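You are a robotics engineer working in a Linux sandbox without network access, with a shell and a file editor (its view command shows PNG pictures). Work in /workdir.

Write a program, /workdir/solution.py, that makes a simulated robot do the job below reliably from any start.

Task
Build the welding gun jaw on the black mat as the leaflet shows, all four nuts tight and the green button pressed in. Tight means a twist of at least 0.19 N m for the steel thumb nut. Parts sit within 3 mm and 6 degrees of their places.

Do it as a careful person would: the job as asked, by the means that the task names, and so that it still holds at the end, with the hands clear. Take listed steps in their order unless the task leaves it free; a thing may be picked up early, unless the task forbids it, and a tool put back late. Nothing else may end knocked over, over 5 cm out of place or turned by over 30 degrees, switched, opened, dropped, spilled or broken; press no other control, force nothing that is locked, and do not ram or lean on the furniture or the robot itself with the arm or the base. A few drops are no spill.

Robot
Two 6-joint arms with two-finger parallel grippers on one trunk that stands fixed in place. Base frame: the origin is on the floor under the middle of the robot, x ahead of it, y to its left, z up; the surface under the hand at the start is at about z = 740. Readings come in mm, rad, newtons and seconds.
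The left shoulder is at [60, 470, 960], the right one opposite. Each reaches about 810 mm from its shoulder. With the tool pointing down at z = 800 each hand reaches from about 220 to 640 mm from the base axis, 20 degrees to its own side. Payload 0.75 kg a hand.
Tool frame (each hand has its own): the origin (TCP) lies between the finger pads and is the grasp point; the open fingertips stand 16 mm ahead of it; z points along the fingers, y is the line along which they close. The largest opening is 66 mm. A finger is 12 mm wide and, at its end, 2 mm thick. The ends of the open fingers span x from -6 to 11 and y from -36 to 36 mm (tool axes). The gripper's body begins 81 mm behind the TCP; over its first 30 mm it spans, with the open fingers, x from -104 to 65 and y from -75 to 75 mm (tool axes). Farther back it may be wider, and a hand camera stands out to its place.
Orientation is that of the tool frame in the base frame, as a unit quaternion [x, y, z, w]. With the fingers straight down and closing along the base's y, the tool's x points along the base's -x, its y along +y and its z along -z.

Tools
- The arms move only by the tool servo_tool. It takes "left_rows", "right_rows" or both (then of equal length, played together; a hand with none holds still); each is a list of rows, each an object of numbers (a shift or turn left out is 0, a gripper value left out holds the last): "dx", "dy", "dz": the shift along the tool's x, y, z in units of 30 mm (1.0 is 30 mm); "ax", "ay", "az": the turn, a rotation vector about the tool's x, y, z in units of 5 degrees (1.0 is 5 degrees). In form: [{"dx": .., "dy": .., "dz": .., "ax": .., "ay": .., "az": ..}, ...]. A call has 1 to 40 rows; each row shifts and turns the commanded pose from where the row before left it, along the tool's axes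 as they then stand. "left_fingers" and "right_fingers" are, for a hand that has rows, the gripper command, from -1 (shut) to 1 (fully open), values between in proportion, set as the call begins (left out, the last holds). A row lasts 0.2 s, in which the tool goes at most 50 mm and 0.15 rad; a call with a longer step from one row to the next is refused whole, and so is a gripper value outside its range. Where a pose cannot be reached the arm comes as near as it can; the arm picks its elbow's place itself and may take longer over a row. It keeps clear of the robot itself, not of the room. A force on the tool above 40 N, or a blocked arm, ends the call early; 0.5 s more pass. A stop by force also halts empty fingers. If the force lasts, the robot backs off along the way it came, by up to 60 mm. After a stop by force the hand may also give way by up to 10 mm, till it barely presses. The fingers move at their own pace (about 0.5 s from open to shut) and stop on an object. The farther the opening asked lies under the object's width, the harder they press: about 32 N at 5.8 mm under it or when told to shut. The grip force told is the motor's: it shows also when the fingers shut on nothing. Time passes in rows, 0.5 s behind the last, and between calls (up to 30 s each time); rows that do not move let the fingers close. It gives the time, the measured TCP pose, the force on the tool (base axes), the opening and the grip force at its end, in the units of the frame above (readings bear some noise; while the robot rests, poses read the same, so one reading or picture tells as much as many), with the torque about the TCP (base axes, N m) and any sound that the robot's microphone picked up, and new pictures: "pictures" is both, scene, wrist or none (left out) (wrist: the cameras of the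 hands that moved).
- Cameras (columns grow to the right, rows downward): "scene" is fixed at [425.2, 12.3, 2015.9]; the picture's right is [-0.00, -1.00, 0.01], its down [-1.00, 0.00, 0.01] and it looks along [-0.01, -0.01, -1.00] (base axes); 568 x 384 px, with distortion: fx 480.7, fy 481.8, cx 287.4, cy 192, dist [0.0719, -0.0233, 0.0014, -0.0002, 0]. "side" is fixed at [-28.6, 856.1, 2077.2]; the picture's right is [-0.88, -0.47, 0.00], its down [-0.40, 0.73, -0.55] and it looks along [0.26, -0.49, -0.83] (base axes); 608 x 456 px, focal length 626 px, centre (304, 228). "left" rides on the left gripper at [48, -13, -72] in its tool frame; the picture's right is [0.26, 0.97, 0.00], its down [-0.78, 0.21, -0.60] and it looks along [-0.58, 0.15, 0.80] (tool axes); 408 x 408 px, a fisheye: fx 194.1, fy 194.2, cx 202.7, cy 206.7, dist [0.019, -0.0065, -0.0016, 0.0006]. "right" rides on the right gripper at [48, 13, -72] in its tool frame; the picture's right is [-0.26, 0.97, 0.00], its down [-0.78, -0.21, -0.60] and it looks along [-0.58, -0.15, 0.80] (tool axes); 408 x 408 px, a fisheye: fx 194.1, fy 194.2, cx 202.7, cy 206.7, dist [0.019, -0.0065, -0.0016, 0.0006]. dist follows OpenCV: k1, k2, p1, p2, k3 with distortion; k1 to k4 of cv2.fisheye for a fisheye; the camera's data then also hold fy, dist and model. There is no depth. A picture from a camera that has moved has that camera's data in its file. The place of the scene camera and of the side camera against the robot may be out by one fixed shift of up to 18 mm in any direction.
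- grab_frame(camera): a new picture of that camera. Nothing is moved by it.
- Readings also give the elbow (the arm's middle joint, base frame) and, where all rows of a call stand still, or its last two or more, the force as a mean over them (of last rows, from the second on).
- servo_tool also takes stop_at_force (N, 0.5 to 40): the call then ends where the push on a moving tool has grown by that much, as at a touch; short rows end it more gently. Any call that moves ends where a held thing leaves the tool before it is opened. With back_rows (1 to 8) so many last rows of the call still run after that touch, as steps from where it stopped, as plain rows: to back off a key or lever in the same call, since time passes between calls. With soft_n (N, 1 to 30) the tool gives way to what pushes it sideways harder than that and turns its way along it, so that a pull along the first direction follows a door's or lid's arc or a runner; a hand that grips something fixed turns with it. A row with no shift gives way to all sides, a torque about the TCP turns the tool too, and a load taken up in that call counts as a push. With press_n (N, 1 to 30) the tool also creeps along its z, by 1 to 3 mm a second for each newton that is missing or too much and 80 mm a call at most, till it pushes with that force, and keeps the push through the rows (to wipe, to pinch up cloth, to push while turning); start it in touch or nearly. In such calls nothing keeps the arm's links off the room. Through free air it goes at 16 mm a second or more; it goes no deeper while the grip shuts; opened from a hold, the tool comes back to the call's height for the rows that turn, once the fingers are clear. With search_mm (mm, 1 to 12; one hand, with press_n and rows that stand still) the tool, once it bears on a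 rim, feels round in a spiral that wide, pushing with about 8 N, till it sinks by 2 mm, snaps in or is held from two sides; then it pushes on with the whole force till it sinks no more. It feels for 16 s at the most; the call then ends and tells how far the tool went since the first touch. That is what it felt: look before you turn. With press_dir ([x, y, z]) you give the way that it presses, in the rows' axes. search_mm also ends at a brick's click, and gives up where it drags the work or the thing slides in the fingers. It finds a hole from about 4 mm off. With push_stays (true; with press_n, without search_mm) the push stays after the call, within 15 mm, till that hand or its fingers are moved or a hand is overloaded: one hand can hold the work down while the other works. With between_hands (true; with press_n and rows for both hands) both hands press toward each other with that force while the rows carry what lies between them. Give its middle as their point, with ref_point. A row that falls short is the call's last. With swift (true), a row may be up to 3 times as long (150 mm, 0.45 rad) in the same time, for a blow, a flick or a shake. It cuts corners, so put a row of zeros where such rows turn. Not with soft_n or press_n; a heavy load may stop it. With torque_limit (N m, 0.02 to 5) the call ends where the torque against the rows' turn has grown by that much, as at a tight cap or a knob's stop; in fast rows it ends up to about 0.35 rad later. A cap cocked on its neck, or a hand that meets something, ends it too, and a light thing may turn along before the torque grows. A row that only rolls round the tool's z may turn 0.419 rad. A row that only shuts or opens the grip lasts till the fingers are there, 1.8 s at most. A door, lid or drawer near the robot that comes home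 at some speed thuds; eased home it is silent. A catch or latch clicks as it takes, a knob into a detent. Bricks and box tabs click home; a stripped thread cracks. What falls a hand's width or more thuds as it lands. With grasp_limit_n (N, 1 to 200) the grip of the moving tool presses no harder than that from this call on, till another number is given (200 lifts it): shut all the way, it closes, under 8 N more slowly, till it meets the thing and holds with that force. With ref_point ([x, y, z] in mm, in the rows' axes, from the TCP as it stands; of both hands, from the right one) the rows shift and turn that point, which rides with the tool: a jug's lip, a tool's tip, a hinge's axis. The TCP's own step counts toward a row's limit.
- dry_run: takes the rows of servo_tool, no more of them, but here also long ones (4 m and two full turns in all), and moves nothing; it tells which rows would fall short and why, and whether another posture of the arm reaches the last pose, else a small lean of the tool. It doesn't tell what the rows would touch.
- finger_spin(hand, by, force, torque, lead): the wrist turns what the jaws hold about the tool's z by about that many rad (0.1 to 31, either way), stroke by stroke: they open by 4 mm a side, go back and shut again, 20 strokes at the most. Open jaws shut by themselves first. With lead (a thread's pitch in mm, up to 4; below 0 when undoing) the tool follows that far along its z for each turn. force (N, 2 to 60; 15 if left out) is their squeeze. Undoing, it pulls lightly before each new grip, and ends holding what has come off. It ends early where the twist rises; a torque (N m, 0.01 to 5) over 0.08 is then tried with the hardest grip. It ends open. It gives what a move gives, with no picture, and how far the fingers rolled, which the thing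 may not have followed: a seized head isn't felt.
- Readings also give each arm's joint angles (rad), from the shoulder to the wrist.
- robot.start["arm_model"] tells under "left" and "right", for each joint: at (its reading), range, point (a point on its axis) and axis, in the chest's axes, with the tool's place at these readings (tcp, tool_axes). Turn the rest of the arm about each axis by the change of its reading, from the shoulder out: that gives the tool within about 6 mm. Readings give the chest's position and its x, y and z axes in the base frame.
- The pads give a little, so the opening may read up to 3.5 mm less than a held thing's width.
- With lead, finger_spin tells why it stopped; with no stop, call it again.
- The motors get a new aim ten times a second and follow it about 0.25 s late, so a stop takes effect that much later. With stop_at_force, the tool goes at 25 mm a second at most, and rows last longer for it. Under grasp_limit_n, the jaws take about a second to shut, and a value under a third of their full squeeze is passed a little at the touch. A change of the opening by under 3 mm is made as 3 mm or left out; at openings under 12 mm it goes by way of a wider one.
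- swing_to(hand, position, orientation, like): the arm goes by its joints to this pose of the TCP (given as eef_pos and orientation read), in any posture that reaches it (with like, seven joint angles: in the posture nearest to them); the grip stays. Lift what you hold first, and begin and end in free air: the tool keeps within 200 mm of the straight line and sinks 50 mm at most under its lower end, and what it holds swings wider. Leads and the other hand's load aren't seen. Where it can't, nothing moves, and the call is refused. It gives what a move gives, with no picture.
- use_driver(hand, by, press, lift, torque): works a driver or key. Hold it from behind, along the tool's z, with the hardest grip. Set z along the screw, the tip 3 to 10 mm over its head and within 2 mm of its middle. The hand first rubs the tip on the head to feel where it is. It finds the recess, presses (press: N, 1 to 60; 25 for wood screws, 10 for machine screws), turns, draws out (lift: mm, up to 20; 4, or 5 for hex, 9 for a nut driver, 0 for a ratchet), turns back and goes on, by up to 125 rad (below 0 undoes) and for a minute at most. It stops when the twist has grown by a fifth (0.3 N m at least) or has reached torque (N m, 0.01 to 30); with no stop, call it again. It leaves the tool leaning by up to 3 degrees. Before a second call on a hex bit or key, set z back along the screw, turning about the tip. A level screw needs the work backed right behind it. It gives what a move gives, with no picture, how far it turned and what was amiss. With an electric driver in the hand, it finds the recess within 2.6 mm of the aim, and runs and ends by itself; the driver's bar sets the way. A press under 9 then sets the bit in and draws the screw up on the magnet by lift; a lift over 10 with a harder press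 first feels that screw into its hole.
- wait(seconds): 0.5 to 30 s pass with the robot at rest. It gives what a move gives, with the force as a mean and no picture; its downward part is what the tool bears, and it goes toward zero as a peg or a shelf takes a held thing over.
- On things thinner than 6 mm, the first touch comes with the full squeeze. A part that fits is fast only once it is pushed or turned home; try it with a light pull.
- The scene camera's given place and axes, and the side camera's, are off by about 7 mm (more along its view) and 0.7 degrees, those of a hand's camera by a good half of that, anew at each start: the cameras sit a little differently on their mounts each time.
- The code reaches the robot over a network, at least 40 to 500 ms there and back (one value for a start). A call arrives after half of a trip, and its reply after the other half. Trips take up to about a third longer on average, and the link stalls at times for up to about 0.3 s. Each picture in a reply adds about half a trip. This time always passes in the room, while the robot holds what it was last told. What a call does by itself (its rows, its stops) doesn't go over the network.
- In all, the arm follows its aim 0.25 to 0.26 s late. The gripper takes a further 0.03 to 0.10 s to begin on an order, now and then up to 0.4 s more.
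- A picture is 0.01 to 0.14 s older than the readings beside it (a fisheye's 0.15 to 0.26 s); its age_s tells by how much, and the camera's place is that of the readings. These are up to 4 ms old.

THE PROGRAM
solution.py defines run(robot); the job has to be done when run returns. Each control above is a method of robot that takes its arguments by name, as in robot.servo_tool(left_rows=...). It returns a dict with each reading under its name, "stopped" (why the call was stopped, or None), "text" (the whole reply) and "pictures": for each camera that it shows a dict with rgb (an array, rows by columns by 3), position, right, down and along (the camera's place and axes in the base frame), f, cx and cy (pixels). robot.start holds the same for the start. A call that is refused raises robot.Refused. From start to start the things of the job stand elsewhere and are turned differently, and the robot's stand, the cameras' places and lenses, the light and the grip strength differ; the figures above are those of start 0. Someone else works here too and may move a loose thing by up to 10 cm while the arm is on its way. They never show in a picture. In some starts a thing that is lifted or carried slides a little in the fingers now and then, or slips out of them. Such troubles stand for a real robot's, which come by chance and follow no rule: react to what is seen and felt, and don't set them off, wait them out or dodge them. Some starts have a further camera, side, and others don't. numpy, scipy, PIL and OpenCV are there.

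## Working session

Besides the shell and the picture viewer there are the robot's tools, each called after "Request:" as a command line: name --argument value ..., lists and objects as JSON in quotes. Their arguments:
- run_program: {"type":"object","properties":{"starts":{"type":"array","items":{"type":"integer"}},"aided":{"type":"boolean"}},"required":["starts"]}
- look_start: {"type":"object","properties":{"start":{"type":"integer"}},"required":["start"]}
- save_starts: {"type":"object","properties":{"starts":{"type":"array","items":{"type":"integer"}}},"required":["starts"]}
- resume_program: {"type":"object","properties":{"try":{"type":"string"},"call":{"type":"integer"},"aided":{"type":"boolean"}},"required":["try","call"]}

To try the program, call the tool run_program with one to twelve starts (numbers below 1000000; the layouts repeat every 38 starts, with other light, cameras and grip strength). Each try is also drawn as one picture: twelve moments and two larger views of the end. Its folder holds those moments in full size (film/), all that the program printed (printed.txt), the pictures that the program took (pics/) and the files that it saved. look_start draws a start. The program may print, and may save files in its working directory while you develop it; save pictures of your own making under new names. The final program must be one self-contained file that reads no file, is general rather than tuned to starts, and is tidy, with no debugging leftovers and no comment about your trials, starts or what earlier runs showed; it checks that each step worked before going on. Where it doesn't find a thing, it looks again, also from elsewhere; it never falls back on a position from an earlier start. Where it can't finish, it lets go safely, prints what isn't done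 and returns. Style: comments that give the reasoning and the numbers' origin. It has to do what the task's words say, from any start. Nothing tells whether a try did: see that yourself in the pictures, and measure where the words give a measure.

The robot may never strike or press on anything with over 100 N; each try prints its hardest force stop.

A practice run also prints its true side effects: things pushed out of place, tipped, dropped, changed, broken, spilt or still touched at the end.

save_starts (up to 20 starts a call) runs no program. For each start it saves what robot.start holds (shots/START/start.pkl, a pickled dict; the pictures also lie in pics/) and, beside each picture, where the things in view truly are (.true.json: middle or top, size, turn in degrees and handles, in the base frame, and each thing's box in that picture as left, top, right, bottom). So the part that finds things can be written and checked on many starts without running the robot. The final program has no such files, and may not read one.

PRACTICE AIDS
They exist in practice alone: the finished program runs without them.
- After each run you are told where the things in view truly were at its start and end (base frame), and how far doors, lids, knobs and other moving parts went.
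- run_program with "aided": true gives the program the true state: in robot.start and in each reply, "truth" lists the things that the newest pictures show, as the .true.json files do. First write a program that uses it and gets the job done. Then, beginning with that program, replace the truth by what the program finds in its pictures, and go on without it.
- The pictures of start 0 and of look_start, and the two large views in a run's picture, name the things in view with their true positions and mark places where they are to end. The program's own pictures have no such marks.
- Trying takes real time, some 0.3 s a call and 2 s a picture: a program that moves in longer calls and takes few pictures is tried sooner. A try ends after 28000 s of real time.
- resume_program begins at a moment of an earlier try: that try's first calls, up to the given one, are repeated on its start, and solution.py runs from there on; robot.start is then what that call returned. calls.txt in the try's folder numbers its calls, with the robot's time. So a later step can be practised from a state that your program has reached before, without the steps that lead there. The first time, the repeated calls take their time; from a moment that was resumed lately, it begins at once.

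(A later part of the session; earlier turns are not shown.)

View /workdir/v/a.png

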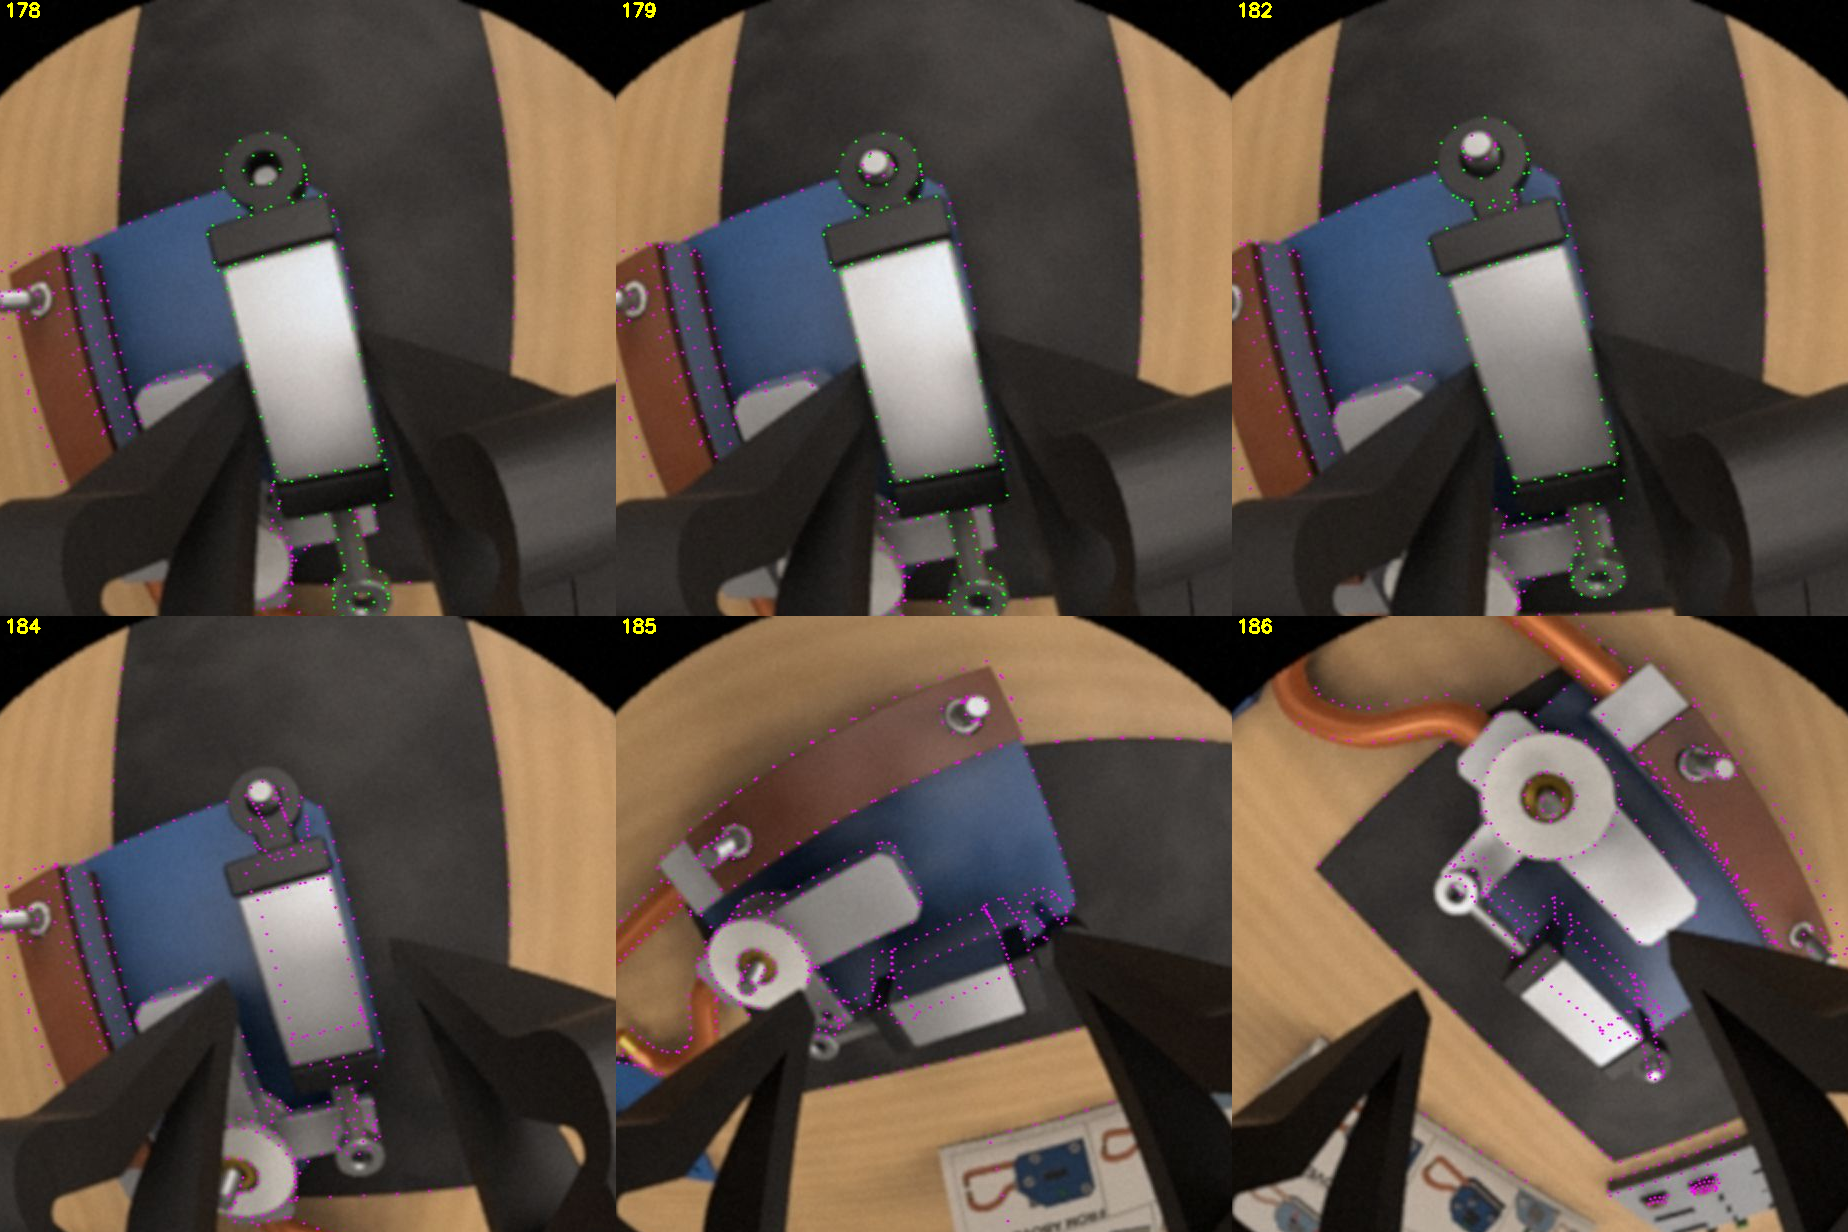

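```bash
cd /workdir && cat > seg.sh <<'E'
#!/bin/bash
# seg.sh run from to [all]
f=runs/$1/log.txt
awk -v a=$2 -v b=$3 '{c=substr($1,2)+0} c>=a&&c<=b' $f | grep -v "None stops so far" | ( [ -z "$4" ] && grep -v ' o[0-9]* [lr] ' || cat ) | cut -c1-${W:-170}
E
chmod +x seg.sh; grep -c TROUBLE runs/047_*/log.txt | tr '\n' ' '; grep TROUBLE runs/047_start28/log.txt; ./seg.sh 047_start28 318 400
```

```text
runs/047_start1/log.txt:2 runs/047_start10/log.txt:2 runs/047_start13/log.txt:2 runs/047_start19/log.txt:1 runs/047_start21/log.txt:3 runs/047_start25/log.txt:2 runs/047_start28/log.txt:9 runs/047_start3/log.txt:3 runs/047_start32/log.txt:2 runs/047_start37/log.txt:2 runs/047_start4/log.txt:0 runs/047_start9/log.txt:3 [331 1018s]   TROUBLE the left hand was stopped: stopped in row 5 (left hand): the arm was blocked; the commanded pose is now the measured one
[334 1022s]   TROUBLE the left hand was stopped: stopped in row 8 (left hand): the arm was blocked; the commanded pose is now the measured one
[354 1086s]   TROUBLE the left hand was stopped: stopped in row 6 (left hand): the arm was blocked; the commanded pose is now the measured one
[357 1091s]   TROUBLE the left hand was stopped: stopped in row 12 (left hand): the arm was blocked; the commanded pose is now the measured one
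[377 1160s]   TROUBLE the left hand was stopped: stopped in row 7 (left hand): the arm was blocked; the commanded pose is now the measured one
[380 1165s]   TROUBLE the left hand was stopped: stopped in row 11 (left hand): the arm was blocked; the commanded pose is now the measured one
[400 1236s]   TROUBLE the left hand was stopped: stopped in row 7 (left hand): the arm was blocked; the commanded pose is now the measured one
[820 2505s]   TROUBLE the hand does not get at the green button
[835 2537s]   TROUBLE the hand does not get at the green button
[322 991s]   plan left g0 cost 2.41 tilt 23 q6 -33 open 35 rise 0.0  -> GOAL [369. 162. 781.] tilt 23 q6 69 open 35 rise 0.0  cpu0.0
[322 991s]   plan left g0 cost 2.41 tilt 23 q6 -33 open 35 rise 0.0  -> GOAL [369. 162. 781.] tilt 23 q6 69 open 35 rise 0.0  cpu0.1
[328 1011s]   hold w19.6 mid [ 0.75  3.2  14.56]
[328 1011s]   lift strain 13.2 loads 13.2 at [ 289. -138.  773.]
[330 1016s]    track handle plate 0.70
[330 1016s]   plan left g4 cost 1.34  -> GOAL [369. 162. 781.] tilt 20 q6 66 open 37 rise 0.0  cpu0.0
[331 1018s]    REPLY servo_tool stopped in row 5 (left hand): the arm was blocked; the commanded pose is now the measured one stops so far: 1 | stopped in row 5 (left han
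[331 1018s]   TROUBLE the left hand was stopped: stopped in row 5 (left hand): the arm was blocked; the commanded pose is now the measured one
[332 1019s]   lift strain 11.6 loads 11.6 at [260. -65. 804.]
[334 1022s]    REPLY servo_tool stopped in row 8 (left hand): the arm was blocked; the commanded pose is now the measured one stops so far: 2 | stopped in row 8 (left han
[334 1022s]   TROUBLE the left hand was stopped: stopped in row 8 (left hand): the arm was blocked; the commanded pose is now the measured one
[341 1035s]   WORK at [368.8 161.7] -89.9 cpu0.2
[341 1035s]   SEARCH handle plate [261.1  -57.56 755.  ]
[346 1060s]   found [array([265., -62., 767.])]
[348 1070s]   plan NONE cpu2.5
[348 1070s]   plan left g0 cost 1.67 tilt 7 q6 -29 open 35 rise 0.0  -> GOAL [369. 162. 781.] tilt 0 q6 44 open 35 rise 0.0  cpu0.1
[351 1080s]   hold w19.6 mid [ 0.26  3.19 11.32]
[351 1080s]   lift strain 12.5 loads 12.5 at [263. -65. 778.]
[353 1084s]   plan left g4 cost 1.05  -> GOAL [369. 162. 781.] tilt 5 q6 42 open 37 rise 0.0  cpu0.0
[354 1086s]    REPLY servo_tool stopped in row 6 (left hand): the arm was blocked; the commanded pose is now the measured one stops so far: 3 | stopped in row 6 (left han
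[354 1086s]   TROUBLE the left hand was stopped: stopped in row 6 (left hand): the arm was blocked; the commanded pose is now the measured one
[355 1087s]   lift strain 11.6 loads 11.6 at [262. -19. 822.]
[357 1091s]    REPLY servo_tool stopped in row 12 (left hand): the arm was blocked; the commanded pose is now the measured one stops so far: 4 | stopped in row 12 (left h
[357 1091s]   TROUBLE the left hand was stopped: stopped in row 12 (left hand): the arm was blocked; the commanded pose is now the measured one
[364 1105s]   WORK at [368.9 161.8] -90.1 cpu0.2
[364 1105s]   SEARCH handle plate [264.   -11.53 755.  ]
[369 1129s]   found [array([270., -18., 770.])]
[371 1140s]   plan NONE cpu2.6
[371 1140s]   plan NONE cpu5.0
[371 1140s]   plan left g0 cost 1.18 tilt 9 q6 -29 open 35 rise 0.0  -> GOAL [369. 162. 781.] tilt 0 q6 44 open 35 rise 0.0  cpu0.0
[375 1156s]   hold w19.6 mid [-0.91  3.19 12.39]
[375 1156s]   lift strain 11.6 loads 11.6 at [266. -21. 781.]
[376 1158s]   plan left g4 cost 1.05  -> GOAL [369. 162. 781.] tilt 5 q6 42 open 37 rise 0.0  cpu0.0
[377 1160s]    REPLY servo_tool stopped in row 7 (left hand): the arm was blocked; the commanded pose is now the measured one stops so far: 5 | stopped in row 7 (left han
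[377 1160s]   TROUBLE the left hand was stopped: stopped in row 7 (left hand): the arm was blocked; the commanded pose is now the measured one
[378 1161s]   lift strain 11.6 loads 11.6 at [264. -16. 832.]
[380 1165s]    REPLY servo_tool stopped in row 11 (left hand): the arm was blocked; the commanded pose is now the measured one stops so far: 6 | stopped in row 11 (left h
[380 1165s]   TROUBLE the left hand was stopped: stopped in row 11 (left hand): the arm was blocked; the commanded pose is now the measured one
[381 1166s]    REPLY servo_tool None heard: thud | stops so far: 6
[387 1178s]   WORK at [368.8 161.9] -90.2 cpu0.2
[387 1178s]   SEARCH handle plate [268.46  -9.03 755.  ]
[392 1203s]   found [array([268., -10., 770.])]
[394 1214s]   plan NONE cpu2.7
[394 1214s]   plan NONE cpu5.2
[394 1214s]   plan left g0 cost 1.18 tilt 9 q6 154 open 35 rise 0.0  -> GOAL [369. 162. 782.] tilt 1 q6 -135 open 35 rise 0.0  cpu0.0
[398 1232s]   hold w19.6 mid [ 4.57 -3.21 16.22]
[398 1232s]   lift strain 11.3 loads 11.3 at [260. -11. 785.]
[399 1234s]   plan left g4 cost 1.11  -> GOAL [369. 162. 782.] tilt 8 q6 -139 open 37 rise 0.0  cpu0.0
[400 1236s]    REPLY servo_tool stopped in row 7 (left hand): the arm was blocked; the commanded pose is now the measured one stops so far: 7 | stopped in row 7 (left han
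[400 1236s]   TROUBLE the left hand was stopped: stopped in row 7 (left hand): the arm was blocked; the commanded pose is now the measured one
```

```bash
cd /workdir && cat src/i_hands.py
```

```text
# ----------------------------------------------------------------------------------------------
# Looking, travelling, picking up and putting down
# ----------------------------------------------------------------------------------------------
def leaning(lean, towards, looks):
    """The tool pointing down with its camera looking along azimuth looks, then leaned towards an azimuth."""
    return rot(np.array([np.sin(towards), -np.cos(towards), 0]) * lean) @ rot(Z * looks) @ DOWN


def azimuth(v):
    return np.arctan2(v[1], v[0])


class Hands:
    def __init__(self, robot):
        self.scene = Finder()
        self.arms = [Arm(robot, self.scene, side) for side in ("left", "right")]
        self.busy = None  # the arm that is over the bench; the other one is parked
        self.lost = []  # (kind, last place) of the parts that have gone astray
        self.misses = {}  # how many searches in a row have failed, by kind
        self.upset = False  # a step has been broken off, and the hand is wherever that happened

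    def ground(self, arm):
        return Ground([thing for thing in self.scene.things if thing is not arm.held])

    def home(self, arm):
        return pose((330, 640 * arm.sign, 1000), DOWN)

    def park(self):
        if self.busy:
            arm = self.busy
            arm.follow(self.ground(arm).route(arm, self.home(arm)), opening=OPEN)
            arm.swing(arm.q)
            self.busy = None

    def travel(self, arm, T, ground=None, **options):
        """Goes to T, or as near above it as is safe."""
        if self.busy is not arm:
            self.park()
        self.busy, ground = arm, ground or self.ground(arm)
        T = arm.within_reach(shifted(T, Z * max(ground.rise(arm, T), 0)))
        return arm.follow(ground.route(arm, T), 32 if arm.held else 45, **options)

    def look(self, arm, unsure=None):
        """Learns from the picture of the arm's last move, or from a new one."""
        if arm.side not in (arm.reply.get("pictures") or {}):
            arm.follow([], picture=True)
        view = self.scene.take(arm, arm.reply["pictures"].pop(arm.side))
        view.steadied = self.scene.steady(view, (arm.held, unsure))
        if thing := arm.held:  # it may have slid along the pads, or swung between them
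            pads = pose((PAD_X, 0, TIP_Z - 5))
            swung = [pads @ pose(R=rot(Y * swing * DEG)) @ inverse(pads) @ thing.local
                     for swing in ((0,) if thing.kind in SMALL else (0, 20, -20, 40, -40, 60, -60))]
            pivots = [carry((T - pads)[:3, 3]) for T in swung]
            self.track(thing, [view], others=[(T, M @ spread((4, 0.3, 4), (0.5, 10, 0.5)) @ M.T) for T, M in zip(swung, pivots)])
        return view

    def glance(self, arm, unsure=None):
        view = self.look(arm, unsure)
        self.scene.drop_views()
        return view

    def track(self, thing, views, least=0.45, others=()):
        """Fits one thing to pictures, and gives the share of its lines found, or 0 if that isn't above least.

        Unless it plainly is where it should be, it is tried with more doubt, and then in others (pose, doubt).
        """
        believed, best = thing.local, (least,)
        doubt = about_middle(thing.kind, believed, thing.wobble(2.5, 4))
        for k, (T, extra) in enumerate([(believed, 0 * doubt), (believed, doubt), *others]):
            thing.local = T
            thing.loosen(extra)
            match = self.scene.fit(views, [thing], least=3)
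            thing.loosen(-extra)
            worth = match.share() - 0.15 * (k > 1) if match else 0  # a wide search also finds chance likenesses
            if worth > best[0]:
                best = (worth, T, extra, match)
                if worth > 0.7:
                    break
        thing.local = believed
        if len(best) == 1:
            return 0
        _, thing.local, extra, match = best
        thing.loosen(extra)
        match.keep()
        return match.share()

    def viewpoint(self, arm, place, turn, back=45, height=60):
        """A pose from which the camera sees a place at a slant between the open fingers, turned so far from the arm's line.

        Close to the robot's platform there is no room to stand back, and the hand goes farther round.
        """
        towards = azimuth(arm.radial(place))
        lean = np.arcsin(np.clip((norm((place - arm.tool.shoulder)[:2]) - back - 550) / HAND, 0, 0.55))
        for looks in towards + turn + np.copysign(35 * DEG, turn) * np.arange(4):
            position = place + height * Z - back * rot(Z * looks)[:, 0]
            if position[0] > 235:
                break
        return pose(position, leaning(lean, towards, looks))

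    def round_about(self, place):
        """Five (arm, pose) stations that cover 15 cm round a place."""
        arm = self.nearest_arm(place)
        places = [place + rot(Z * azimuth(arm.radial(place))) @ (x, y, 0) for x, y in ((-70, -65), (-70, 65), (0, 0), (50, 65), (50, -65))]
        return [(arm, self.viewpoint(arm, place, turn * DEG, 30, 125)) for place, turn in zip(places, (25, -25, 0, -35, 35))]

    def visit(self, stations):
        """Takes views from some (arm, pose) stations."""
        ground = Ground(self.scene.things)
        self.scene.drop_views()
        for arm, T in stations:
            self.travel(arm, T, ground, picture=True, opening=OPEN)
            self.look(arm)
        return self.scene.views

    def nearest_arm(self, place):
        """The busy arm if it reaches well enough."""
        return min(self.arms, key=lambda arm: max(norm((place - arm.tool.shoulder)[:2]), 640) + 10 * (arm is not self.busy) + 0.01 * norm(place - arm.tool.shoulder))

    def look_round(self, thing):
        """Takes views of a thing from two sides."""
        arm, thing.sure = self.nearest_arm(thing.middle), False
        turns = (35 * DEG, -35 * DEG)[::1 if arm.q[5] < 0 else -1]
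        return self.visit([(arm, self.viewpoint(arm, thing.middle, turn, 45, 60 if thing.kind in SMALL else 100)) for turn in turns])

    def examine(self, thing):
        """Makes sure of what a loose thing is and how it lies, and tells whether it is there; if not, it is forgotten."""
        views = self.look_round(thing)
        if thing.kind in SMALL:
            found = self.scene.confirm(thing) or not thing.doubtful and self.track(thing, views, 0.72)
        else:
            if thing.kind is CYLINDER:
                self.scene.turn_about(thing)
            found = self.track(thing, views, 0.55)
        self.scene.drop_views()
        thing.sure = True
        if not found and thing.doubtful:
            self.scene.vacant.append(thing.middle)
            self.scene.forget(thing)
        elif not found:
            self.lose(thing)
        return found

    def stations(self, arm, again=False):
        """Rows of views that cover the bench: some looking ahead, and one back towards the robot.

        A second round stands between the places of the first and also looks farther out.
        """
        ys = np.array((620, 480, 340, 200, 60) if arm.sign > 0 else (-400, -240, -80)) - 70 * again
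        rows = ((410, 0, 28), (520, 22, 28), (600, 35, 20), (350, 0, None)) if again else ((370, 0, 28), (540, 22, 28), (330, 0, None))
        for row, (x, lean, turn) in enumerate(rows):
            for i, y in enumerate(ys[::(-1) ** row]):
                towards = azimuth(arm.radial(np.array([x, y, 0])))
                looks = (-1) ** (i + again) * turn * DEG if turn else towards - arm.sign * (150 - 45 * (i % 2)) * DEG
                yield arm.within_reach(pose((x, y, 885), leaning(lean * DEG, towards, looks)))

    def search(self, kind, near=None):
        """Looks for one more thing of a kind: round where it last was, closely at what is unexplained, and all over the bench."""
        scene, misses = self.scene, self.misses.get(kind, 0)
        real = lambda: sum(not thing.doubtful for thing in scene.all(kind))
        known = real()
        if misses or near is not None:
            scene.vacant = []
        rounds = [[] if near is None else self.round_about(near)]
        rounds += [[(arm, shifted(T, (-20 * misses, 25 * misses, 0))) for arm in self.arms for T in self.stations(arm, again)] for again in (True, False)]
        for k, stations in enumerate(rounds * (misses < 3)):
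            if stations:
                relief = Relief(self.visit(stations))
                scene.find_small(relief) if kind in SMALL else scene.find_large(kind, relief, scene.views)
                scene.drop_views()
            if k == 1:  # a small part hardly stands out of the bright arms
                scene.unknown[6:6] = [apply(thing.T, (x, 0, 30)) for thing in scene.all(STRAIGHT, HOOKED) if not thing.built
                                      for x in ((0, 30, 60, 90, 120) if thing.kind is STRAIGHT else (-60, -30, 0, 25))]
            for _ in range((8, 20, 8)[k] * (kind in SMALL)):
                scene.unknown = scene.unexplained(scene.unknown)
                doubtful = [thing for thing in scene.all(*SMALL) if thing.doubtful]
                if real() > known or not (doubtful or scene.unknown):
                    break
                if not doubtful:
                    place = scene.unknown.pop(0)
                    doubtful = [scene.put(kind, kind.resting(np.eye(3), *place[:2], place[2] - 8), scene.LOOSE)]
                    doubtful[0].doubtful = True
                self.examine(doubtful[0])
            if real() > known:
                self.misses[kind] = 0
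                return
        self.misses[kind], scene.phantoms = misses + 1, []
        raise Trouble(f"the {kind.name} was not found")

    def take_stock(self):
        """Makes sure that every part is known before any is touched, since the hands can only keep clear of those."""
        scene = self.scene
        for thing in scene.all(*SMALL):
            if thing.doubtful:
                self.examine(thing)
        self.lost = [(kind, None) for kind in scene.lacking((*MOVABLE, TRAY))]
        return True

    def lose(self, thing):
        self.scene.drop_views()
        self.scene.forget(thing)
        self.lost.append((thing.kind, np.r_[thing.middle[:2], TABLE + 15]))

    def close_on(self, thing, leg):
        """Closes the fingers on a thing as a leg of a plan says."""
        arm, start = leg["arm"], leg["start"]
        grip = inverse(leg["seen at"]) @ start["tool"]
        arm.tried.append(start["tool"])
        self.travel(arm, thing.T @ grip, picture=True, opening=start["opening"])
        seen = self.track(thing, [self.look(arm, thing)], 0.5)
        self.scene.drop_views()
        if not seen or norm(thing.T[:3, 3] - leg["seen at"][:3, 3]) > 8:
            raise Trouble(f"the {thing.kind.name} has moved")
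        arm.follow(arm.line(shifted(thing.T @ grip, 10 * along_pads(thing.T @ grip)), thing.T @ grip), 12, picture=True, free=False)
        self.glance(arm)
        miss = lambda: gap(arm.T, thing.T @ grip)[:3] @ arm.T[:3, :3]
        if (abs(miss()) > (1.5, 2.5, 1.0)).any():
            arm.follow(arm.line(thing.T @ grip), 12, free=False)
        if (abs(miss()) > (5, 7, 7.5 if thing.kind in (STRAIGHT, HOOKED, TOP) else 5)).any():
            raise Trouble(f"the hand does not get at the {thing.kind.name}")
        arm.servo([{}] * 3, opening=0)
        thing.missed += arm.width < 3
        if thing.missed > 1 and thing.kind in SMALL:
            self.scene.phantoms.append((thing.kind, thing.middle))
            self.lose(thing)
        if not -3.5 < arm.width - leg["width"] < 2.5:
            raise Trouble(f"the fingers shut to {arm.width:.0f} mm on the {thing.kind.name}")

    def take_hold(self, arm, thing):
        """The pads have centred the thing and squared it to themselves; the rest of its pose stays as seen."""
        arm.held, arm.held_width, arm.tool.payload, thing.sure = thing, arm.width, thing.kind.mass, False
        arm.source = dict(part=thing.T, tool=arm.T, rise=1.0, opening=arm.width + 10)
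        thing.hang_on(arm.tool)
        thing.loosen(about_middle(thing.kind, thing.local, spread((0.5, 3, 0.5), (3, 1, 3))))
        R, point = thing.local[:3, :3], np.array([PAD_X, 0, TIP_Z - 5])
        if thing.kind.profile:
            centre = thing.local[:3, 3] + R[:, 2] * (R[:, 2] @ (point - thing.local[:3, 3]))
            square = [R[:, 2]]
        else:
            place = min((thing.local @ place for place, *_ in thing.kind.grips), key=lambda T: norm(T[:3, 3] - point) - 200 * abs(T[1, 1]))
            centre, square = place[:3, 3], [place[:3, 0], place[:3, 2]]
        J = np.zeros((1 + len(square), len(self.scene.P)))
        J[:, thing.slot] = [carry(centre - thing.local[:3, 3])[1]] + [np.r_[0, 0, 0, np.cross(axis, Y)] for axis in square]
        self.scene.observe(J, -np.r_[centre[1], np.array(square)[:, 1]], np.r_[0.3, [0.7 * DEG] * len(square)])

    def held_grip(self, arm):
        """The grip as it has turned out, in the form that the planner takes."""
        thing = arm.held
        if thing.kind.profile:
            side = thing.local[1, :3]
            thing.local = thing.local @ flat_pose(0, 0, 0, np.arctan2(-side[0], side[1]))
        return dict(T=inverse(thing.local)[None], width=np.array([arm.width + 1]), cost=np.zeros(1))

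    def let_go(self, arm, opening, parent=None):
        thing, arm.held, arm.tool.payload = arm.held, None, 0.0
        thing.hang_on(parent)
        arm.servo([{}] * 3, opening=opening)
        arm.droop[:] = 0
        return thing

    def lift(self, arm, height):
        """Raises the hand. A part that is too heavy so far out is first drawn nearer along the bench, the freest way."""
        T, ways = arm.T, []
        excess = lambda shift: arm.tool.strain(shifted(T, shift), arm.tool.payload) - HEAVY - 0.3
        if arm.held and excess(0 * Z) > 0:
            ground, cloud = self.ground(arm), arm.held.cloud[::3]
            for turn in (0, 25, -25, 50, -50):
                shifts = np.outer(-5 * np.arange(1, 30), rot(Z * turn * DEG) @ arm.radial(T[:3, 3]))
                shifts = shifts[:1 + sum(excess(shift) > 0 for shift in shifts)]
                hits = sum((ground.under(cloud + shift, 3) > cloud[:, 2] + 5).sum() for shift in shifts)
                ways.append((hits + len(shifts), shifts[-1]))
            arm.follow(arm.line(shifted(T, min(ways, key=lambda way: way[0])[1] + 2 * Z)), 8, free=False)
        arm.follow(arm.line(shifted(arm.T, height * Z)), 15, picture=True, free=False)
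        self.glance(arm)

    def bring(self, arm, stops):
        """Takes the held part to above one of stops and gives the leg's end, or None if it can't be put there as it is held.

        A grip never turns out quite as planned, and the part may swing on the way.
        """
        thing = arm.held
        for _ in range(3):
            leg = Planner(self.scene, self.arms, thing).plan(stops, (), self.held_grip(arm), [arm], 4)
            if not leg:
                break
            grip = thing.local
            self.travel(arm, leg["end"]["tool"], picture=True)
            seen = thing in self.glance(arm).used or thing.kind in SMALL  # a small one may hardly show against the fingers
            if seen and norm(gap(grip, thing.local)[3:]) < 6 * DEG:
                return leg["end"]
        return None

    def put_down(self, arm, end):
        thing = arm.held
        target = end["part"] @ inverse(thing.local)
        try:
            arm.follow(arm.line(shifted(target, (6 + end["rise"]) * Z), shifted(target, (end["rise"] - 0.5) * Z)), 10, free=False)
        except Trouble:  # it has met something or slipped out, and is best left there
            self.lose(self.let_go(arm, end["opening"]))
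            raise
        self.let_go(arm, end["opening"]).legs += 1
        thing.reset(end["part"], about_middle(thing.kind, end["part"], RESTING + spread((2, 2, 0.5), (0, 0, 3))))
        arm.follow(arm.line(shifted(arm.T, 25 * along_pads(arm.T))), 15, free=False)

    def set_aside(self, arm):
        """Lays the held part on a free spot. If it hangs too askew for that, it goes back to where it came from."""
        thing = arm.held
        end = self.bring(arm, Planner(self.scene, self.arms, thing).spots(thing.middle))
        if not end:
            end = arm.source
            self.travel(arm, end["tool"])
            thing.local = inverse(end["tool"]) @ end["part"]  # the bench levels it again
        self.put_down(arm, end)

    def recover(self):
        """After a mishap: gets the busy hand up and empty."""
        arm = self.busy
        self.scene.drop_views()
        if arm is None:
            return
        arm.servo([{}] * 2)
        arm.aim = None
        if arm.emptied:
            self.lose(self.let_go(arm, OPEN / 2))
        elif not arm.held:
            arm.servo([{}] * 3, opening=arm.width + 8)
        try:
            self.lift(arm, max(self.ground(arm).rise(arm, arm.T), 40))
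        except Trouble:  # what does not come up stays behind
            if arm.held:
                self.lose(self.let_go(arm, arm.width + 10))
            raise
        if arm.held:
            self.set_aside(arm)

    def persist(self, step, *arguments, patience=8):
        """Repeats a step until it says that it is done, clearing up after each mishap."""
        mishaps = []
        for _ in range(3 * patience):
            try:
                if self.upset:
                    self.recover()
                self.upset = False
                while self.lost:
                    kind, near = self.lost.pop()
                    if self.scene.lacking([kind]):
                        self.search(kind, near)
                if step(*arguments):
                    return
            except Trouble as trouble:
                self.upset = True
                mishaps.append(str(trouble))
                if len(mishaps) >= patience:
                    break
        raise Trouble("; ".join(dict.fromkeys(mishaps)) or "the step came to no end")
```

```bash
cd /workdir && cat src/e_arm.py
```

```text
# ----------------------------------------------------------------------------------------------
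# The arms. Link lengths and ranges are those of robot.start["arm_model"].
# ----------------------------------------------------------------------------------------------
ELBOW = np.array([59.55, 0, 300])
UPPER_ARM, KINK, FOREARM, HAND = norm(ELBOW), np.arctan2(ELBOW[0], ELBOW[2]), 300.0, 199.8
# A little inside the ranges, and away from a straight elbow or wrist, where rows fall short.
LOWEST = np.array([-170, -95, 11.2 + 19, -120, 14, -168]) * DEG
HIGHEST = np.array([170, 66, 165, 120, 121, 168]) * DEG
OPEN = 66.0
DOWN = np.diag([-1.0, 1, -1])
HEAVY = 11.4  # N m on the shoulder, by Tool.loads; from about 12.2 on its motor can hold the arm out, but not raise it


class Trouble(Exception):
    """A step has not worked; whoever catches this looks again."""


def quaternion_to_matrix(q):
    q = unit(q) * np.sign(q[3] or 1)
    return rot(unit(q[:3]) * 2 * np.arctan2(norm(q[:3]), q[3]))


def matrix_to_quaternion(R):
    v = rotvec(R)
    return [*(unit(v) * np.sin(norm(v) / 2)), np.cos(norm(v) / 2)]


class Tool(Frame):
    """Where a tool truly is, given its joint readings.

    The readings miss the truth by six joint offsets, four joints' sag under gravity and a shifted,
    tilted shoulder mount. What these leave (about 1 mm) is this frame's own error, which holds
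    nearby and fades as the arm moves on.
    """
    LOCAL = spread(0.9, 0.22)

    class Errors:
        def __init__(self, belief):
            self.values = np.zeros(16)
            belief.add(self, np.diag(np.r_[np.array([1.8, 1.8, 1.8, 2.5, 2, 2, 0.5, 0.5, 0.5, 0.5]) * DEG, 3, 3, 3, [0.4 * DEG] * 3] ** 2))

        def absorb(self, step):
            self.values += step

    def __init__(self, belief, shoulder, q):
        super().__init__(belief, None, self.LOCAL)
        self.shoulder, self.q, self.rest, self.errors = shoulder, q, np.zeros(6), self.Errors(belief)
        self.payload = 0.0  # kg between the fingers
        self.absorb(np.zeros(6))

    def chain(self, q):
        """The pose that joint angles q give a flawless arm, and each joint's place and axis."""
        waist = rot(Z * q[0])
        upper = waist @ rot(Y * q[1])
        lower = upper @ rot(Y * q[2])
        rolled = lower @ rot(Z * q[3])
        R = rolled @ rot(Y * q[4]) @ rot(Z * q[5])
        elbow = self.shoulder + upper @ ELBOW
        wrist = elbow + FOREARM * lower[:, 2]
        return (pose(wrist + HAND * R[:, 2], R), np.array([self.shoulder, self.shoulder, elbow, wrist, wrist, wrist]),
                np.array([Z, waist[:, 1], upper[:, 1], lower[:, 2], rolled[:, 1], R[:, 2]]))

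    def solve(self, T):
        """The flawless arm's joint angles for one or many poses, elbow up (straight if out of reach)."""
        x, y, z = np.moveaxis(T[..., :3, 3] - HAND * T[..., :3, 2] - self.shoulder, -1, 0)
        bend = np.arccos(np.clip((x * x + y * y + z * z - UPPER_ARM ** 2 - FOREARM ** 2) / (2 * UPPER_ARM * FOREARM), -1, 1))
        waist = np.arctan2(y, x)
        pitch = np.arctan2(np.hypot(x, y), z) - np.arctan2(FOREARM * np.sin(bend), UPPER_ARM + FOREARM * np.cos(bend)) + bend
        side = np.stack([-np.sin(waist), np.cos(waist), 0 * waist], -1)
        ahead = np.stack([np.cos(waist) * np.sin(pitch), np.sin(waist) * np.sin(pitch), np.cos(pitch)], -1)
        M = np.stack([np.cross(side, ahead), side, ahead], -2) @ T[..., :3, :3]
        return np.stack([waist, pitch - bend - KINK, bend + KINK, np.arctan2(M[..., 1, 2], M[..., 0, 2]),
                         np.arccos(np.clip(M[..., 2, 2], -1, 1)), np.arctan2(M[..., 2, 1], -M[..., 2, 0])], -1)

    def loads(self, q, links=1.0):
        """Gravity's torque (N m) on each joint, from the payload and about 0.8, 0.8 and 1 kg in the three links."""
        T, places, axes = self.chain(q)
        centres = np.array([(places[1] + places[2]) / 2, (places[2] + places[3]) / 2, (places[3] + T[:3, 3]) / 2, T[:3, 3]])
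        masses = np.c_[links * np.array([[0, 0, 0], [0.8, 0.8, 1], [0, 0.8, 1], [0, 0, 1], [0, 0, 1], [0, 0, 0]]), np.full(6, self.payload)]
        moments = masses @ centres - masses.sum(1, keepdims=True) * places
        return 9.8e-3 * (moments[:, 0] * axes[:, 1] - moments[:, 1] * axes[:, 0])

    def strain(self, T, payload):
        """The shoulder's entry of loads() at one or many poses."""
        waist, pitch = np.moveaxis(self.solve(T)[..., :2], -1, 0)
        tip, along = (v[..., 0] * np.cos(waist) + v[..., 1] * np.sin(waist) for v in (T[..., :3, 3] - self.shoulder, T[..., :3, 2]))
        return 9.8e-3 * (0.8 * UPPER_ARM * np.sin(pitch + KINK) + 0.9 * (tip - HAND * along) + (0.5 + payload) * tip)

    def bent(self, q):
        return self.errors.values[:6] + np.r_[0, self.errors.values[6:10], 0] * self.loads(q)

    def mount(self):
        return nudged(pose(self.shoulder), self.errors.values[10:]) @ pose(-self.shoulder)

    def truly(self, q):
        return nudged(self.mount() @ self.chain(q + self.bent(q))[0], self.rest)

    def readings_for(self, T):
        """The joint readings at which the tool is truly at T."""
        q = self.solve(inverse(self.mount()) @ nudged(T, -self.rest))
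        return q - self.bent(q)

    def slack(self, T):
        """How far (rad) the joints stay inside their working ranges at one or many poses; below 0 is out of reach."""
        q = self.solve(inverse(self.mount()) @ T)
        read = q - self.bent(self.q)
        return np.minimum(np.minimum(read - LOWEST, HIGHEST - read).min(-1), q[..., 2] - LOWEST[2])

    def absorb(self, step):
        self.rest = self.rest + step
        self.known = None

    @property
    def T(self):
        if self.known is None:
            self.known = self.truly(self.q)
        return self.known

    def slopes(self):
        J = super().slopes()
        T, places, axes = self.chain(self.q + self.bent(self.q))
        joints = np.c_[np.cross(axes, T[:3, 3] - places), axes].T
        J[:, self.errors.slot] = np.c_[joints, (joints * self.loads(self.q))[:, 1:5], carry(T[:3, 3] - self.shoulder)]
        return J

    def moved_to(self, q):
        way = norm(q - self.q)
        if way > 1e-4:
            stays = np.exp(-way / (30 * DEG))
            J = np.zeros((6, len(self.belief.P)))
            J[:, self.slot] = stays * np.eye(6)
            self.belief.replace(self, J)
            # The second term is the encoders' step of 0.088 degrees.
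            self.loosen((1 - stays ** 2) * self.LOCAL + spread(0.2, 0.04))
            self.q, self.rest, self.known = q, stays * self.rest, None


class Arm:
    """Moves one hand to true poses, allowing for the joints' friction."""

    def __init__(self, robot, belief, side):
        self.robot, self.side = robot, side
        self.sign = 1 if side == "left" else -1
        start = robot.start
        self.tool = Tool(belief, np.array([60.0, 470 * self.sign, 960]), self.angles(start))
        told = pose(start[side + "_eef_pos"], quaternion_to_matrix(start[side + "_orientation"]))
        self.lens_box = inverse(told) @ View(start["pictures"][side]).told
        self.camera = Frame(belief, self.lens_box, spread((3.2, 2.5, 3.8), 0.35), self.tool)
        self.wood, self.calibrated = None, False  # the bench's colour in this camera; whether its mount is known
        self.aim = None  # the commanded pose, while it is known
        self.learned, self.droop = np.zeros((2, 6)), np.zeros(6)
        self.lean = np.zeros(6)  # which way each joint was last drawn
        self.held, self.held_width, self.source = None, 0.0, None  # the part in the fingers, its width, and where it lay
        self.tried = []  # the tool's poses in earlier attempts at the present step
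        self.read(start)

    def angles(self, reply):
        q = np.array(reply[self.side + "_joint angles"])[[0, 1, 3, 4, 5, 6]]
        return q * [-self.sign, 1, 1, -self.sign, 1, -self.sign]

    def read(self, reply):
        self.reply = reply
        self.tool.moved_to(self.angles(reply))
        self.width = reply[self.side + "_width"]
        self.force = np.array(reply.get(self.side + "_mean force") or reply[self.side + "_force"])
        if reply.get("stopped"):
            self.aim = None
        return reply

    @property
    def T(self):
        return self.tool.T

    @property
    def q(self):
        return self.tool.q

    def radial(self, place):
        """The level direction from the shoulder to a place."""
        return unit((place - self.tool.shoulder) * (1, 1, 0))

    def within_reach(self, T):
        """T, drawn towards the shoulder as far as the elbow needs it."""
        for _ in range(150):
            if self.tool.solve(inverse(self.tool.mount()) @ T)[2] > LOWEST[2]:
                break
            T = shifted(T, -1.2 * self.radial(T[:3, 3] - HAND * T[:3, 2]))
        return T

    def barred(self, T, points):
        """How much higher each of the gripper's points at T would have to be for the robot to let it go there.

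        It keeps its hands off its own platform by the joints' readings, however far off those are. The bounds are
        dry_run's (x 183, z 838) and the further margin that a moving arm keeps.
        """
        if points[:, 0].min() > 240:
            return -np.inf
        read = apply(self.tool.chain(self.tool.readings_for(T))[0] @ inverse(T), points)
        return np.where(read[:, 0] < 184, 845 - read[:, 2], -np.inf)

    def by_wrist(self, T, point):
        """The small motion (up or down, and a turn about point) after which T needs only the wrist's joints to move.

        They have far less friction than the shoulder and the elbow.
        """
        present, wanted = (U[:3, 3] - HAND * U[:3, 2] - point for U in (self.T, T))
        rise = (present[2] - np.sqrt(wanted @ wanted - present[:2] @ present[:2])) * Z
        return pose(point + rise, turn_onto(wanted, present - rise)) @ pose(-point)

    def pieces(self, opening):
        """The gripper's shapes with their poses in the tool frame."""
        return [(FINGERS[s], pose((0, s * opening / 2, 0))) for s in (1, -1)] + [(BODY, np.eye(4)), (LENS_BOX, self.lens_box)]

    def play(self, q):
        """Reading minus command of each joint while its angle rises (row 0) or falls (row 1).

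        Friction holds a joint anywhere between the two, and grows with the load that it lifts.
        """
        load = self.tool.loads(q)
        rising = [-0.12, 0.22, -0.1, -0.13, -0.12, -0.2]
        falling = [0.18, 0.55 + 0.24 * load[1], 0.8, 0.13, 0.25, 0.2]
        # The motors allow for the links' weight, but not for the payload's.
        yielding = self.tool.loads(q, 0) * (0, 0.2, 0.4, 0.6, 0.6, 0)
        return (np.array([rising, falling]) + yielding) * DEG + self.learned + self.droop

    def command_for(self, q, before):
        """The commanded joint angles that draw the joints from before to q.

        A joint that hardly has to move keeps its side of the play, since crossing it jolts the arm.
        """
        rising, falling = self.play(q)
        self.lean = np.clip(self.lean + (q - before) / (0.05 * DEG), -1, 1)
        return q - (rising + falling) / 2 - self.lean * (rising - falling) / 2

    def learn(self, q, before):
        """After a free move from before towards q: mends the play of the joints that have moved, or should have."""
        miss = np.clip(self.q - q, -0.8 * DEG, 0.8 * DEG) * (abs(self.lean) == 1) * (np.maximum(abs(self.q - before), abs(q - before)) > 0.15 * DEG)
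        self.learned[(self.lean < 0).astype(int), range(6)] += 0.2 * miss
        self.droop += 0.3 * miss

    def rows(self, q, before, pace):
        """Rows that draw the joints from before to q, at most pace mm or pace / 300 rad each."""
        if q[1] < before[1] and self.tool.loads(q)[1] > HEAVY - 0.8:  # the shoulder has little left to speed up with
            pace = min(pace, 15)
        step, rows = gap(self.aim, self.tool.chain(self.command_for(q, before))[0]), []
        count = int(max(norm(step[:3]) / pace, norm(step[3:]) / min(pace / 300, 0.14))) + 1
        for _ in range(count):
            R = self.aim[:3, :3]
            rows.append(dict(zip(("dx", "dy", "dz", "ax", "ay", "az"), map(float, np.r_[step[:3] / 30 @ R, step[3:] / (5 * DEG) @ R] / count))))
            self.aim = nudged(self.aim, step / count)
        return rows

    @property
    def emptied(self):
        """Whether what the fingers held has got out of them."""
        return self.held is not None and self.width < self.held_width - 3.5

    def order(self, control, **arguments):
        try:
            return self.read(control(**arguments))
        except self.robot.Refused as refusal:
            self.aim = None
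            raise Trouble(f"the {self.side} arm refused: {refusal}")

    def servo(self, rows, opening=None, **options):
        if opening is not None:
            options[self.side + "_fingers"] = float(np.clip(2 * opening / OPEN - 1, -1, 1))
        return self.order(self.robot.servo_tool, **{self.side + "_rows": rows}, **options)

    def push(self, force):
        """Presses straight down for two seconds, which leaves the command unknown."""
        self.aim = None
        return self.servo([{}] * 10, press_n=force, press_dir=list(map(float, -self.T[2, :3])))

    def swing(self, q):
        """Goes to joint readings q by an absolute order, which also makes the command known again."""
        q = self.command_for(q, self.q)
        aim = self.tool.chain(q)[0]
        like = np.insert(q * [-self.sign, 1, 1, -self.sign, 1, -self.sign], 2, 0)
        self.aim = aim
        self.order(self.robot.swing_to, hand=self.side, position=list(map(float, aim[:3, 3])),
                   orientation=list(map(float, matrix_to_quaternion(aim[:3, :3]))), like=list(map(float, like)))
        if self.aim is None:
            raise Trouble(f"the {self.side} hand was stopped: {self.reply['stopped']}")

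    def follow(self, path, pace=45, picture=False, free=True, **options):
        """Follows a path of joint readings; free says that nothing will touch the hand on the way."""
        if self.aim is None:  # after a stop the command is unknown by as much as the joints' play
            self.lean = np.zeros(6)
            try:
                self.swing(self.q)
            except Trouble:  # as right beside the robot's own platform; then the readings have to do
                self.aim = self.tool.chain(self.q)[0]
        start = self.q
        rows = [row for q, before in zip(path, [start] + list(path)) for row in self.rows(q, before, pace)]
        rows += [{}] * (2 if picture else 1)  # a fisheye's picture is up to 0.26 s old
        while rows:
            call, rows = rows[:40], rows[40:]
            reply = self.servo(call, pictures="wrist" if picture and not rows else "none", **options)
            if reply["stopped"] and "torque_limit" in options and "torque" in reply["stopped"]:
                break
            if reply["stopped"]:
                raise Trouble(f"the {self.side} hand was stopped: {reply['stopped']}")
        if self.emptied:
            raise Trouble(f"the {self.held.kind.name} has slipped out")
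        if free and len(path):
            # Friction leaves the tool 5 mm off at most; if it is held back by more, the robot has changed the command.
            if norm(gap(self.tool.truly(path[-1]), self.T)[:3]) < 10:
                self.learn(path[-1], start)
            else:
                self.aim = None
        return reply

    def line(self, *poses, step=20.0):
        """Joint readings along straight ways through these true poses, at most step mm apart."""
        path = []
        for T, U in zip((self.T,) + poses, poses):
            way = gap(T, U)
            count = int(max(norm(way[:3]) / step, norm(way[3:]) / max(step / 200, 0.05))) + 1
            path += [self.tool.readings_for(self.within_reach(nudged(T, way * (k + 1) / count))) for k in range(count)]
        return path
```

```bash
cd /workdir && sed -n '1,/^def grips_of/p' src/h_planner.py; ./seg.sh 047_start28 400 440
```

```text
# ----------------------------------------------------------------------------------------------
# Planning: where the gripper has room, how to hold a part, and how to get it from here to there
# ----------------------------------------------------------------------------------------------
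def draw_heights(heights, corner, shape, T):
    """Raises a map of 1 mm cells to the upper side of a shape."""
    for piece in shape.pieces:
        if piece.planes is not None:
            cloud = apply(T, np.vstack([piece.skin[:, :3], piece.creases[:, :3], getattr(piece, "corners", piece.skin[:, :3])]))
            low, high = (np.clip(np.rint(end[:2] - corner).astype(int) + pad, 0, heights.shape) for end, pad in ((cloud.min(0), -5), (cloud.max(0), 6)))
            x, y = np.ogrid[low[0]:high[0], low[1]:high[1]]
            top, bottom = np.inf, -np.inf
            for plane in piece.planes:
                n = T[:3, :3] @ plane[:3]
                level = (plane[3] + n @ T[:3, 3] - n[0] * (x + corner[0]) - n[1] * (y + corner[1])) / (n[2] if abs(n[2]) > 1e-4 else 1e-4)
                top, bottom = (np.minimum(top, level), bottom) if n[2] > -1e-4 else (top, np.maximum(bottom, level))
            cells = heights[low[0]:high[0], low[1]:high[1]]
            np.maximum(cells, np.where(top > bottom, top, 0), out=cells)


class Ground:
    """The height of everything on the bench. Hands come and go straight up and down, so this is all that they can meet."""
    CORNER, SIZE = np.array([100.0, -750]), (850, 1550)

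    def __init__(self, things):
        self.heights = np.full(self.SIZE, TABLE, np.float32)
        for shape, T in [(PLATFORM, np.eye(4))] + [(thing.shape, thing.T) for thing in things]:
            draw_heights(self.heights, self.CORNER, shape, T)
        self.grown = {0: self.heights}

    @classmethod
    def cells(cls, points):
        return np.clip(np.rint(points[:, :2] - cls.CORNER).astype(np.int32), 0, np.int32(cls.SIZE) - 1)

    def under(self, points, margin):
        """The greatest height within margin (mm) of each point."""
        if margin not in self.grown:
            self.grown[margin] = cv2.dilate(self.heights, cv2.getStructuringElement(cv2.MORPH_ELLIPSE if margin < 9 else cv2.MORPH_RECT, (2 * margin + 1,) * 2))
        return self.grown[margin][tuple(self.cells(points).T)]

    def wants(self, arm, T, openings):
        """The gripper's points at T, and how much higher each would have to be to clear the ground."""
        blade = FINGERS[1].cloud[FINGERS[1].cloud[:, 2] > -25]
        blades = apply(T, np.vstack([(blade + Y * opening / 2) * (1, side, 1) for opening in openings for side in (1, -1)]))
        rest = np.vstack([apply(U, shape.cloud) for shape, U in arm.pieces(max(openings))])
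        rest = apply(T, rest[rest[:, 2] <= -25])
        # The blades are placed by sight to a millimetre or two; the rest of the gripper is known less well.
        points = np.vstack([blades, rest])
        return points, np.maximum(np.r_[self.under(blades, 2) + 0.8, self.under(rest, 7) + 5] - points[:, 2], arm.barred(T, points))

    def rise(self, arm, T):
        """How much higher than T the hand, with what it holds, has to be to travel safely."""
        points = apply(T, np.vstack([apply(U, shape.cloud[::3]) for shape, U in arm.pieces(OPEN) + arm.pieces(OPEN / 3)[:2]]))
        wanted = np.maximum(self.under(points, 13) + 18 - points[:, 2], arm.barred(T, points) + 5)
        if arm.held:  # it may swing between the pads; this allows for 20 degrees
            points = apply(T @ arm.held.local, arm.held.shape.cloud[::2])
            wanted = np.r_[wanted, self.under(points, 13) + 14 + 0.35 * norm(points - T[:3, 3]) - points[:, 2]]
        return wanted.max()

    def route(self, arm, T):
        """Joint readings that take the hand up, across by its joints, and down to T."""
        lifts = np.maximum([self.rise(arm, U) for U in (arm.T, T)], 0.0)
        if arm.held and norm((T - arm.T)[:2, 3]) > 60:  # a load is carried above the tallest thing, known or not
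            lifts = np.maximum(lifts, [TABLE + 85 - apply(U @ arm.held.local, arm.held.shape.cloud)[:, 2].min() for U in (arm.T, T)])
        for _ in range(12):
            ends = [arm.within_reach(shifted(U, Z * lift)) for U, lift in zip((arm.T, T), lifts)]
            first, last = (arm.tool.readings_for(end) for end in ends)
            shares = np.linspace(0, 1, int((abs(last - first) * (2, 2, 2, 1, 1, 1)).max() / 0.125) + 2)
            across = first + shares[:, None] * (last - first)
            wanted = max(self.rise(arm, arm.tool.truly(q)) for q in across)
            if wanted < 3:
                down = [arm.tool.readings_for(arm.within_reach(shifted(T, Z * lift))) for lift in np.linspace(lifts[1], 0, int(lifts[1] / 25) + 2)]
                return arm.line(ends[0], step=25) + list(across[1:]) + down[1:]
            heights = np.array([end[2, 3] for end in ends])
            lifts += np.maximum(heights.min() + min(wanted, 40) + 3 - heights, 0)
        raise Trouble("no way is clear for the hand")


def grips_of(kind, pinches=None):
[400 1236s]    REPLY servo_tool stopped in row 7 (left hand): the arm was blocked; the commanded pose is now the measured one stops so far: 7 | stopped in row 7 (left han
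[400 1236s]   TROUBLE the left hand was stopped: stopped in row 7 (left hand): the arm was blocked; the commanded pose is now the measured one
[401 1237s]   lift strain 11.3 loads 11.3 at [259.  -6. 839.]
[403 1242s]    track handle plate 0.68
[403 1242s]   plan left g4 cost 1.28  -> GOAL [508. 613. 740.] tilt 33 q6 -110 open 37 rise 0.0  cpu0.1
[411 1277s]   WORK at [368.6 161.8] -90.1 cpu0.3
[413 1286s]   plan left g0 cost 1.07 tilt 0 q6 120 open 35 rise 0.0  -> GOAL [369. 162. 782.] tilt 1 q6 44 open 35 rise 0.0  cpu0.0
[417 1297s]   hold w19.6 mid [ 1.75  3.2  13.3 ]
[417 1297s]   lift strain 10.2 loads 10.1 at [528. 535. 773.]
[418 1299s]   plan left g4 cost 1.03  -> GOAL [369. 162. 782.] tilt 1 q6 45 open 37 rise 0.0  cpu0.0
[420 1306s]      gate 62.0 h 75.1 miss [ 0.32 -0.48  0.05  0.06  0.29]
[421 1308s]      gate 62.0 h 65.3 miss [0.4  0.11 0.06 0.08 0.12]
[422 1310s]      gate 62.0 h 55.4 miss [0.1  0.06 0.22 0.04 0.07]
[423 1312s]      gate 57.0 h 57.3 miss [ 0.02 -0.43  0.18 -0.33  0.21]
[424 1316s]      gate 57.0 h 50.5 miss [ 0.13 -0.88  0.17 -0.32  0.13]
[425 1317s]      gate 57.0 h 38.8 miss [-0.02 -0.33  0.31 -0.33  0.02]
[427 1321s] SEAT 12 handle plate wall 1495 cpu 131
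[428 1322s]   RESULT [-0.39 -0.4   0.29] z 37.6 tilt 0.8 base [369.06 162.23] -90.3
[428 1322s]     TRUE blue handle plate [61.2 44.8 57.4] yaw -90.0 tilt 0 foot/top [38.7 78.7]
[428 1322s] SEAT 13 brown washer wall 1496 cpu 131
[430 1328s]   confirm brown washer True [482. 237. 768.] [('washer', 106, 0.98, 3), ('washer', 93, 0.78, 14), ('washer', 63, 0.68, 43)] cpu1.1
[430 1328s]   plan left g0 cost 1.27 tilt 3 q6 -13 open 40 rise 0.0  -> GOAL [370. 162. 790.] tilt 0 q6 31 open 40 rise 6.5  cpu0.6
[433 1336s]   hold w22.3 mid [ 4.21 -0.01 12.8 ]
[434 1338s]    track brown washer 0.68
[434 1338s]   plan left g4 cost 1.15  -> GOAL [370. 162. 790.] tilt 4 q6 29 open 39 rise 5.0  cpu0.1
[436 1345s]      gate 62.0 h 66.0 miss [-0.09  0.2  -0.63 -0.27  0.39]
[437 1347s]      gate 62.0 h 56.9 miss [ 0.58 -0.56 -0.96  0.    0.24]
[438 1349s]      gate 62.0 h 50.0 miss [ 0.51 -0.03 -1.02  0.23 -0.04]
[440 1352s]   RESULT [-0.04 -0.48 -1.12] z 44.9 tilt 0.3 base [368.68 162.09] -90.2
[440 1352s]     TRUE white thrust washer [119.   43.5  34.2] yaw -152.0 tilt 1 foot/top [32.7 38.7]
[440 1352s]     TRUE white thrust washer [118.9  43.7  10.2] yaw -121.0 tilt 0 foot/top [ 8.7 14.7]
[440 1352s]     TRUE brown insulating washer [ 0.3 -7.1 48.3] yaw -151.0 tilt 0 foot/top [46.7 51.7]
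[440 1352s] SEAT 14 brown washer wall 1526 cpu 134
```

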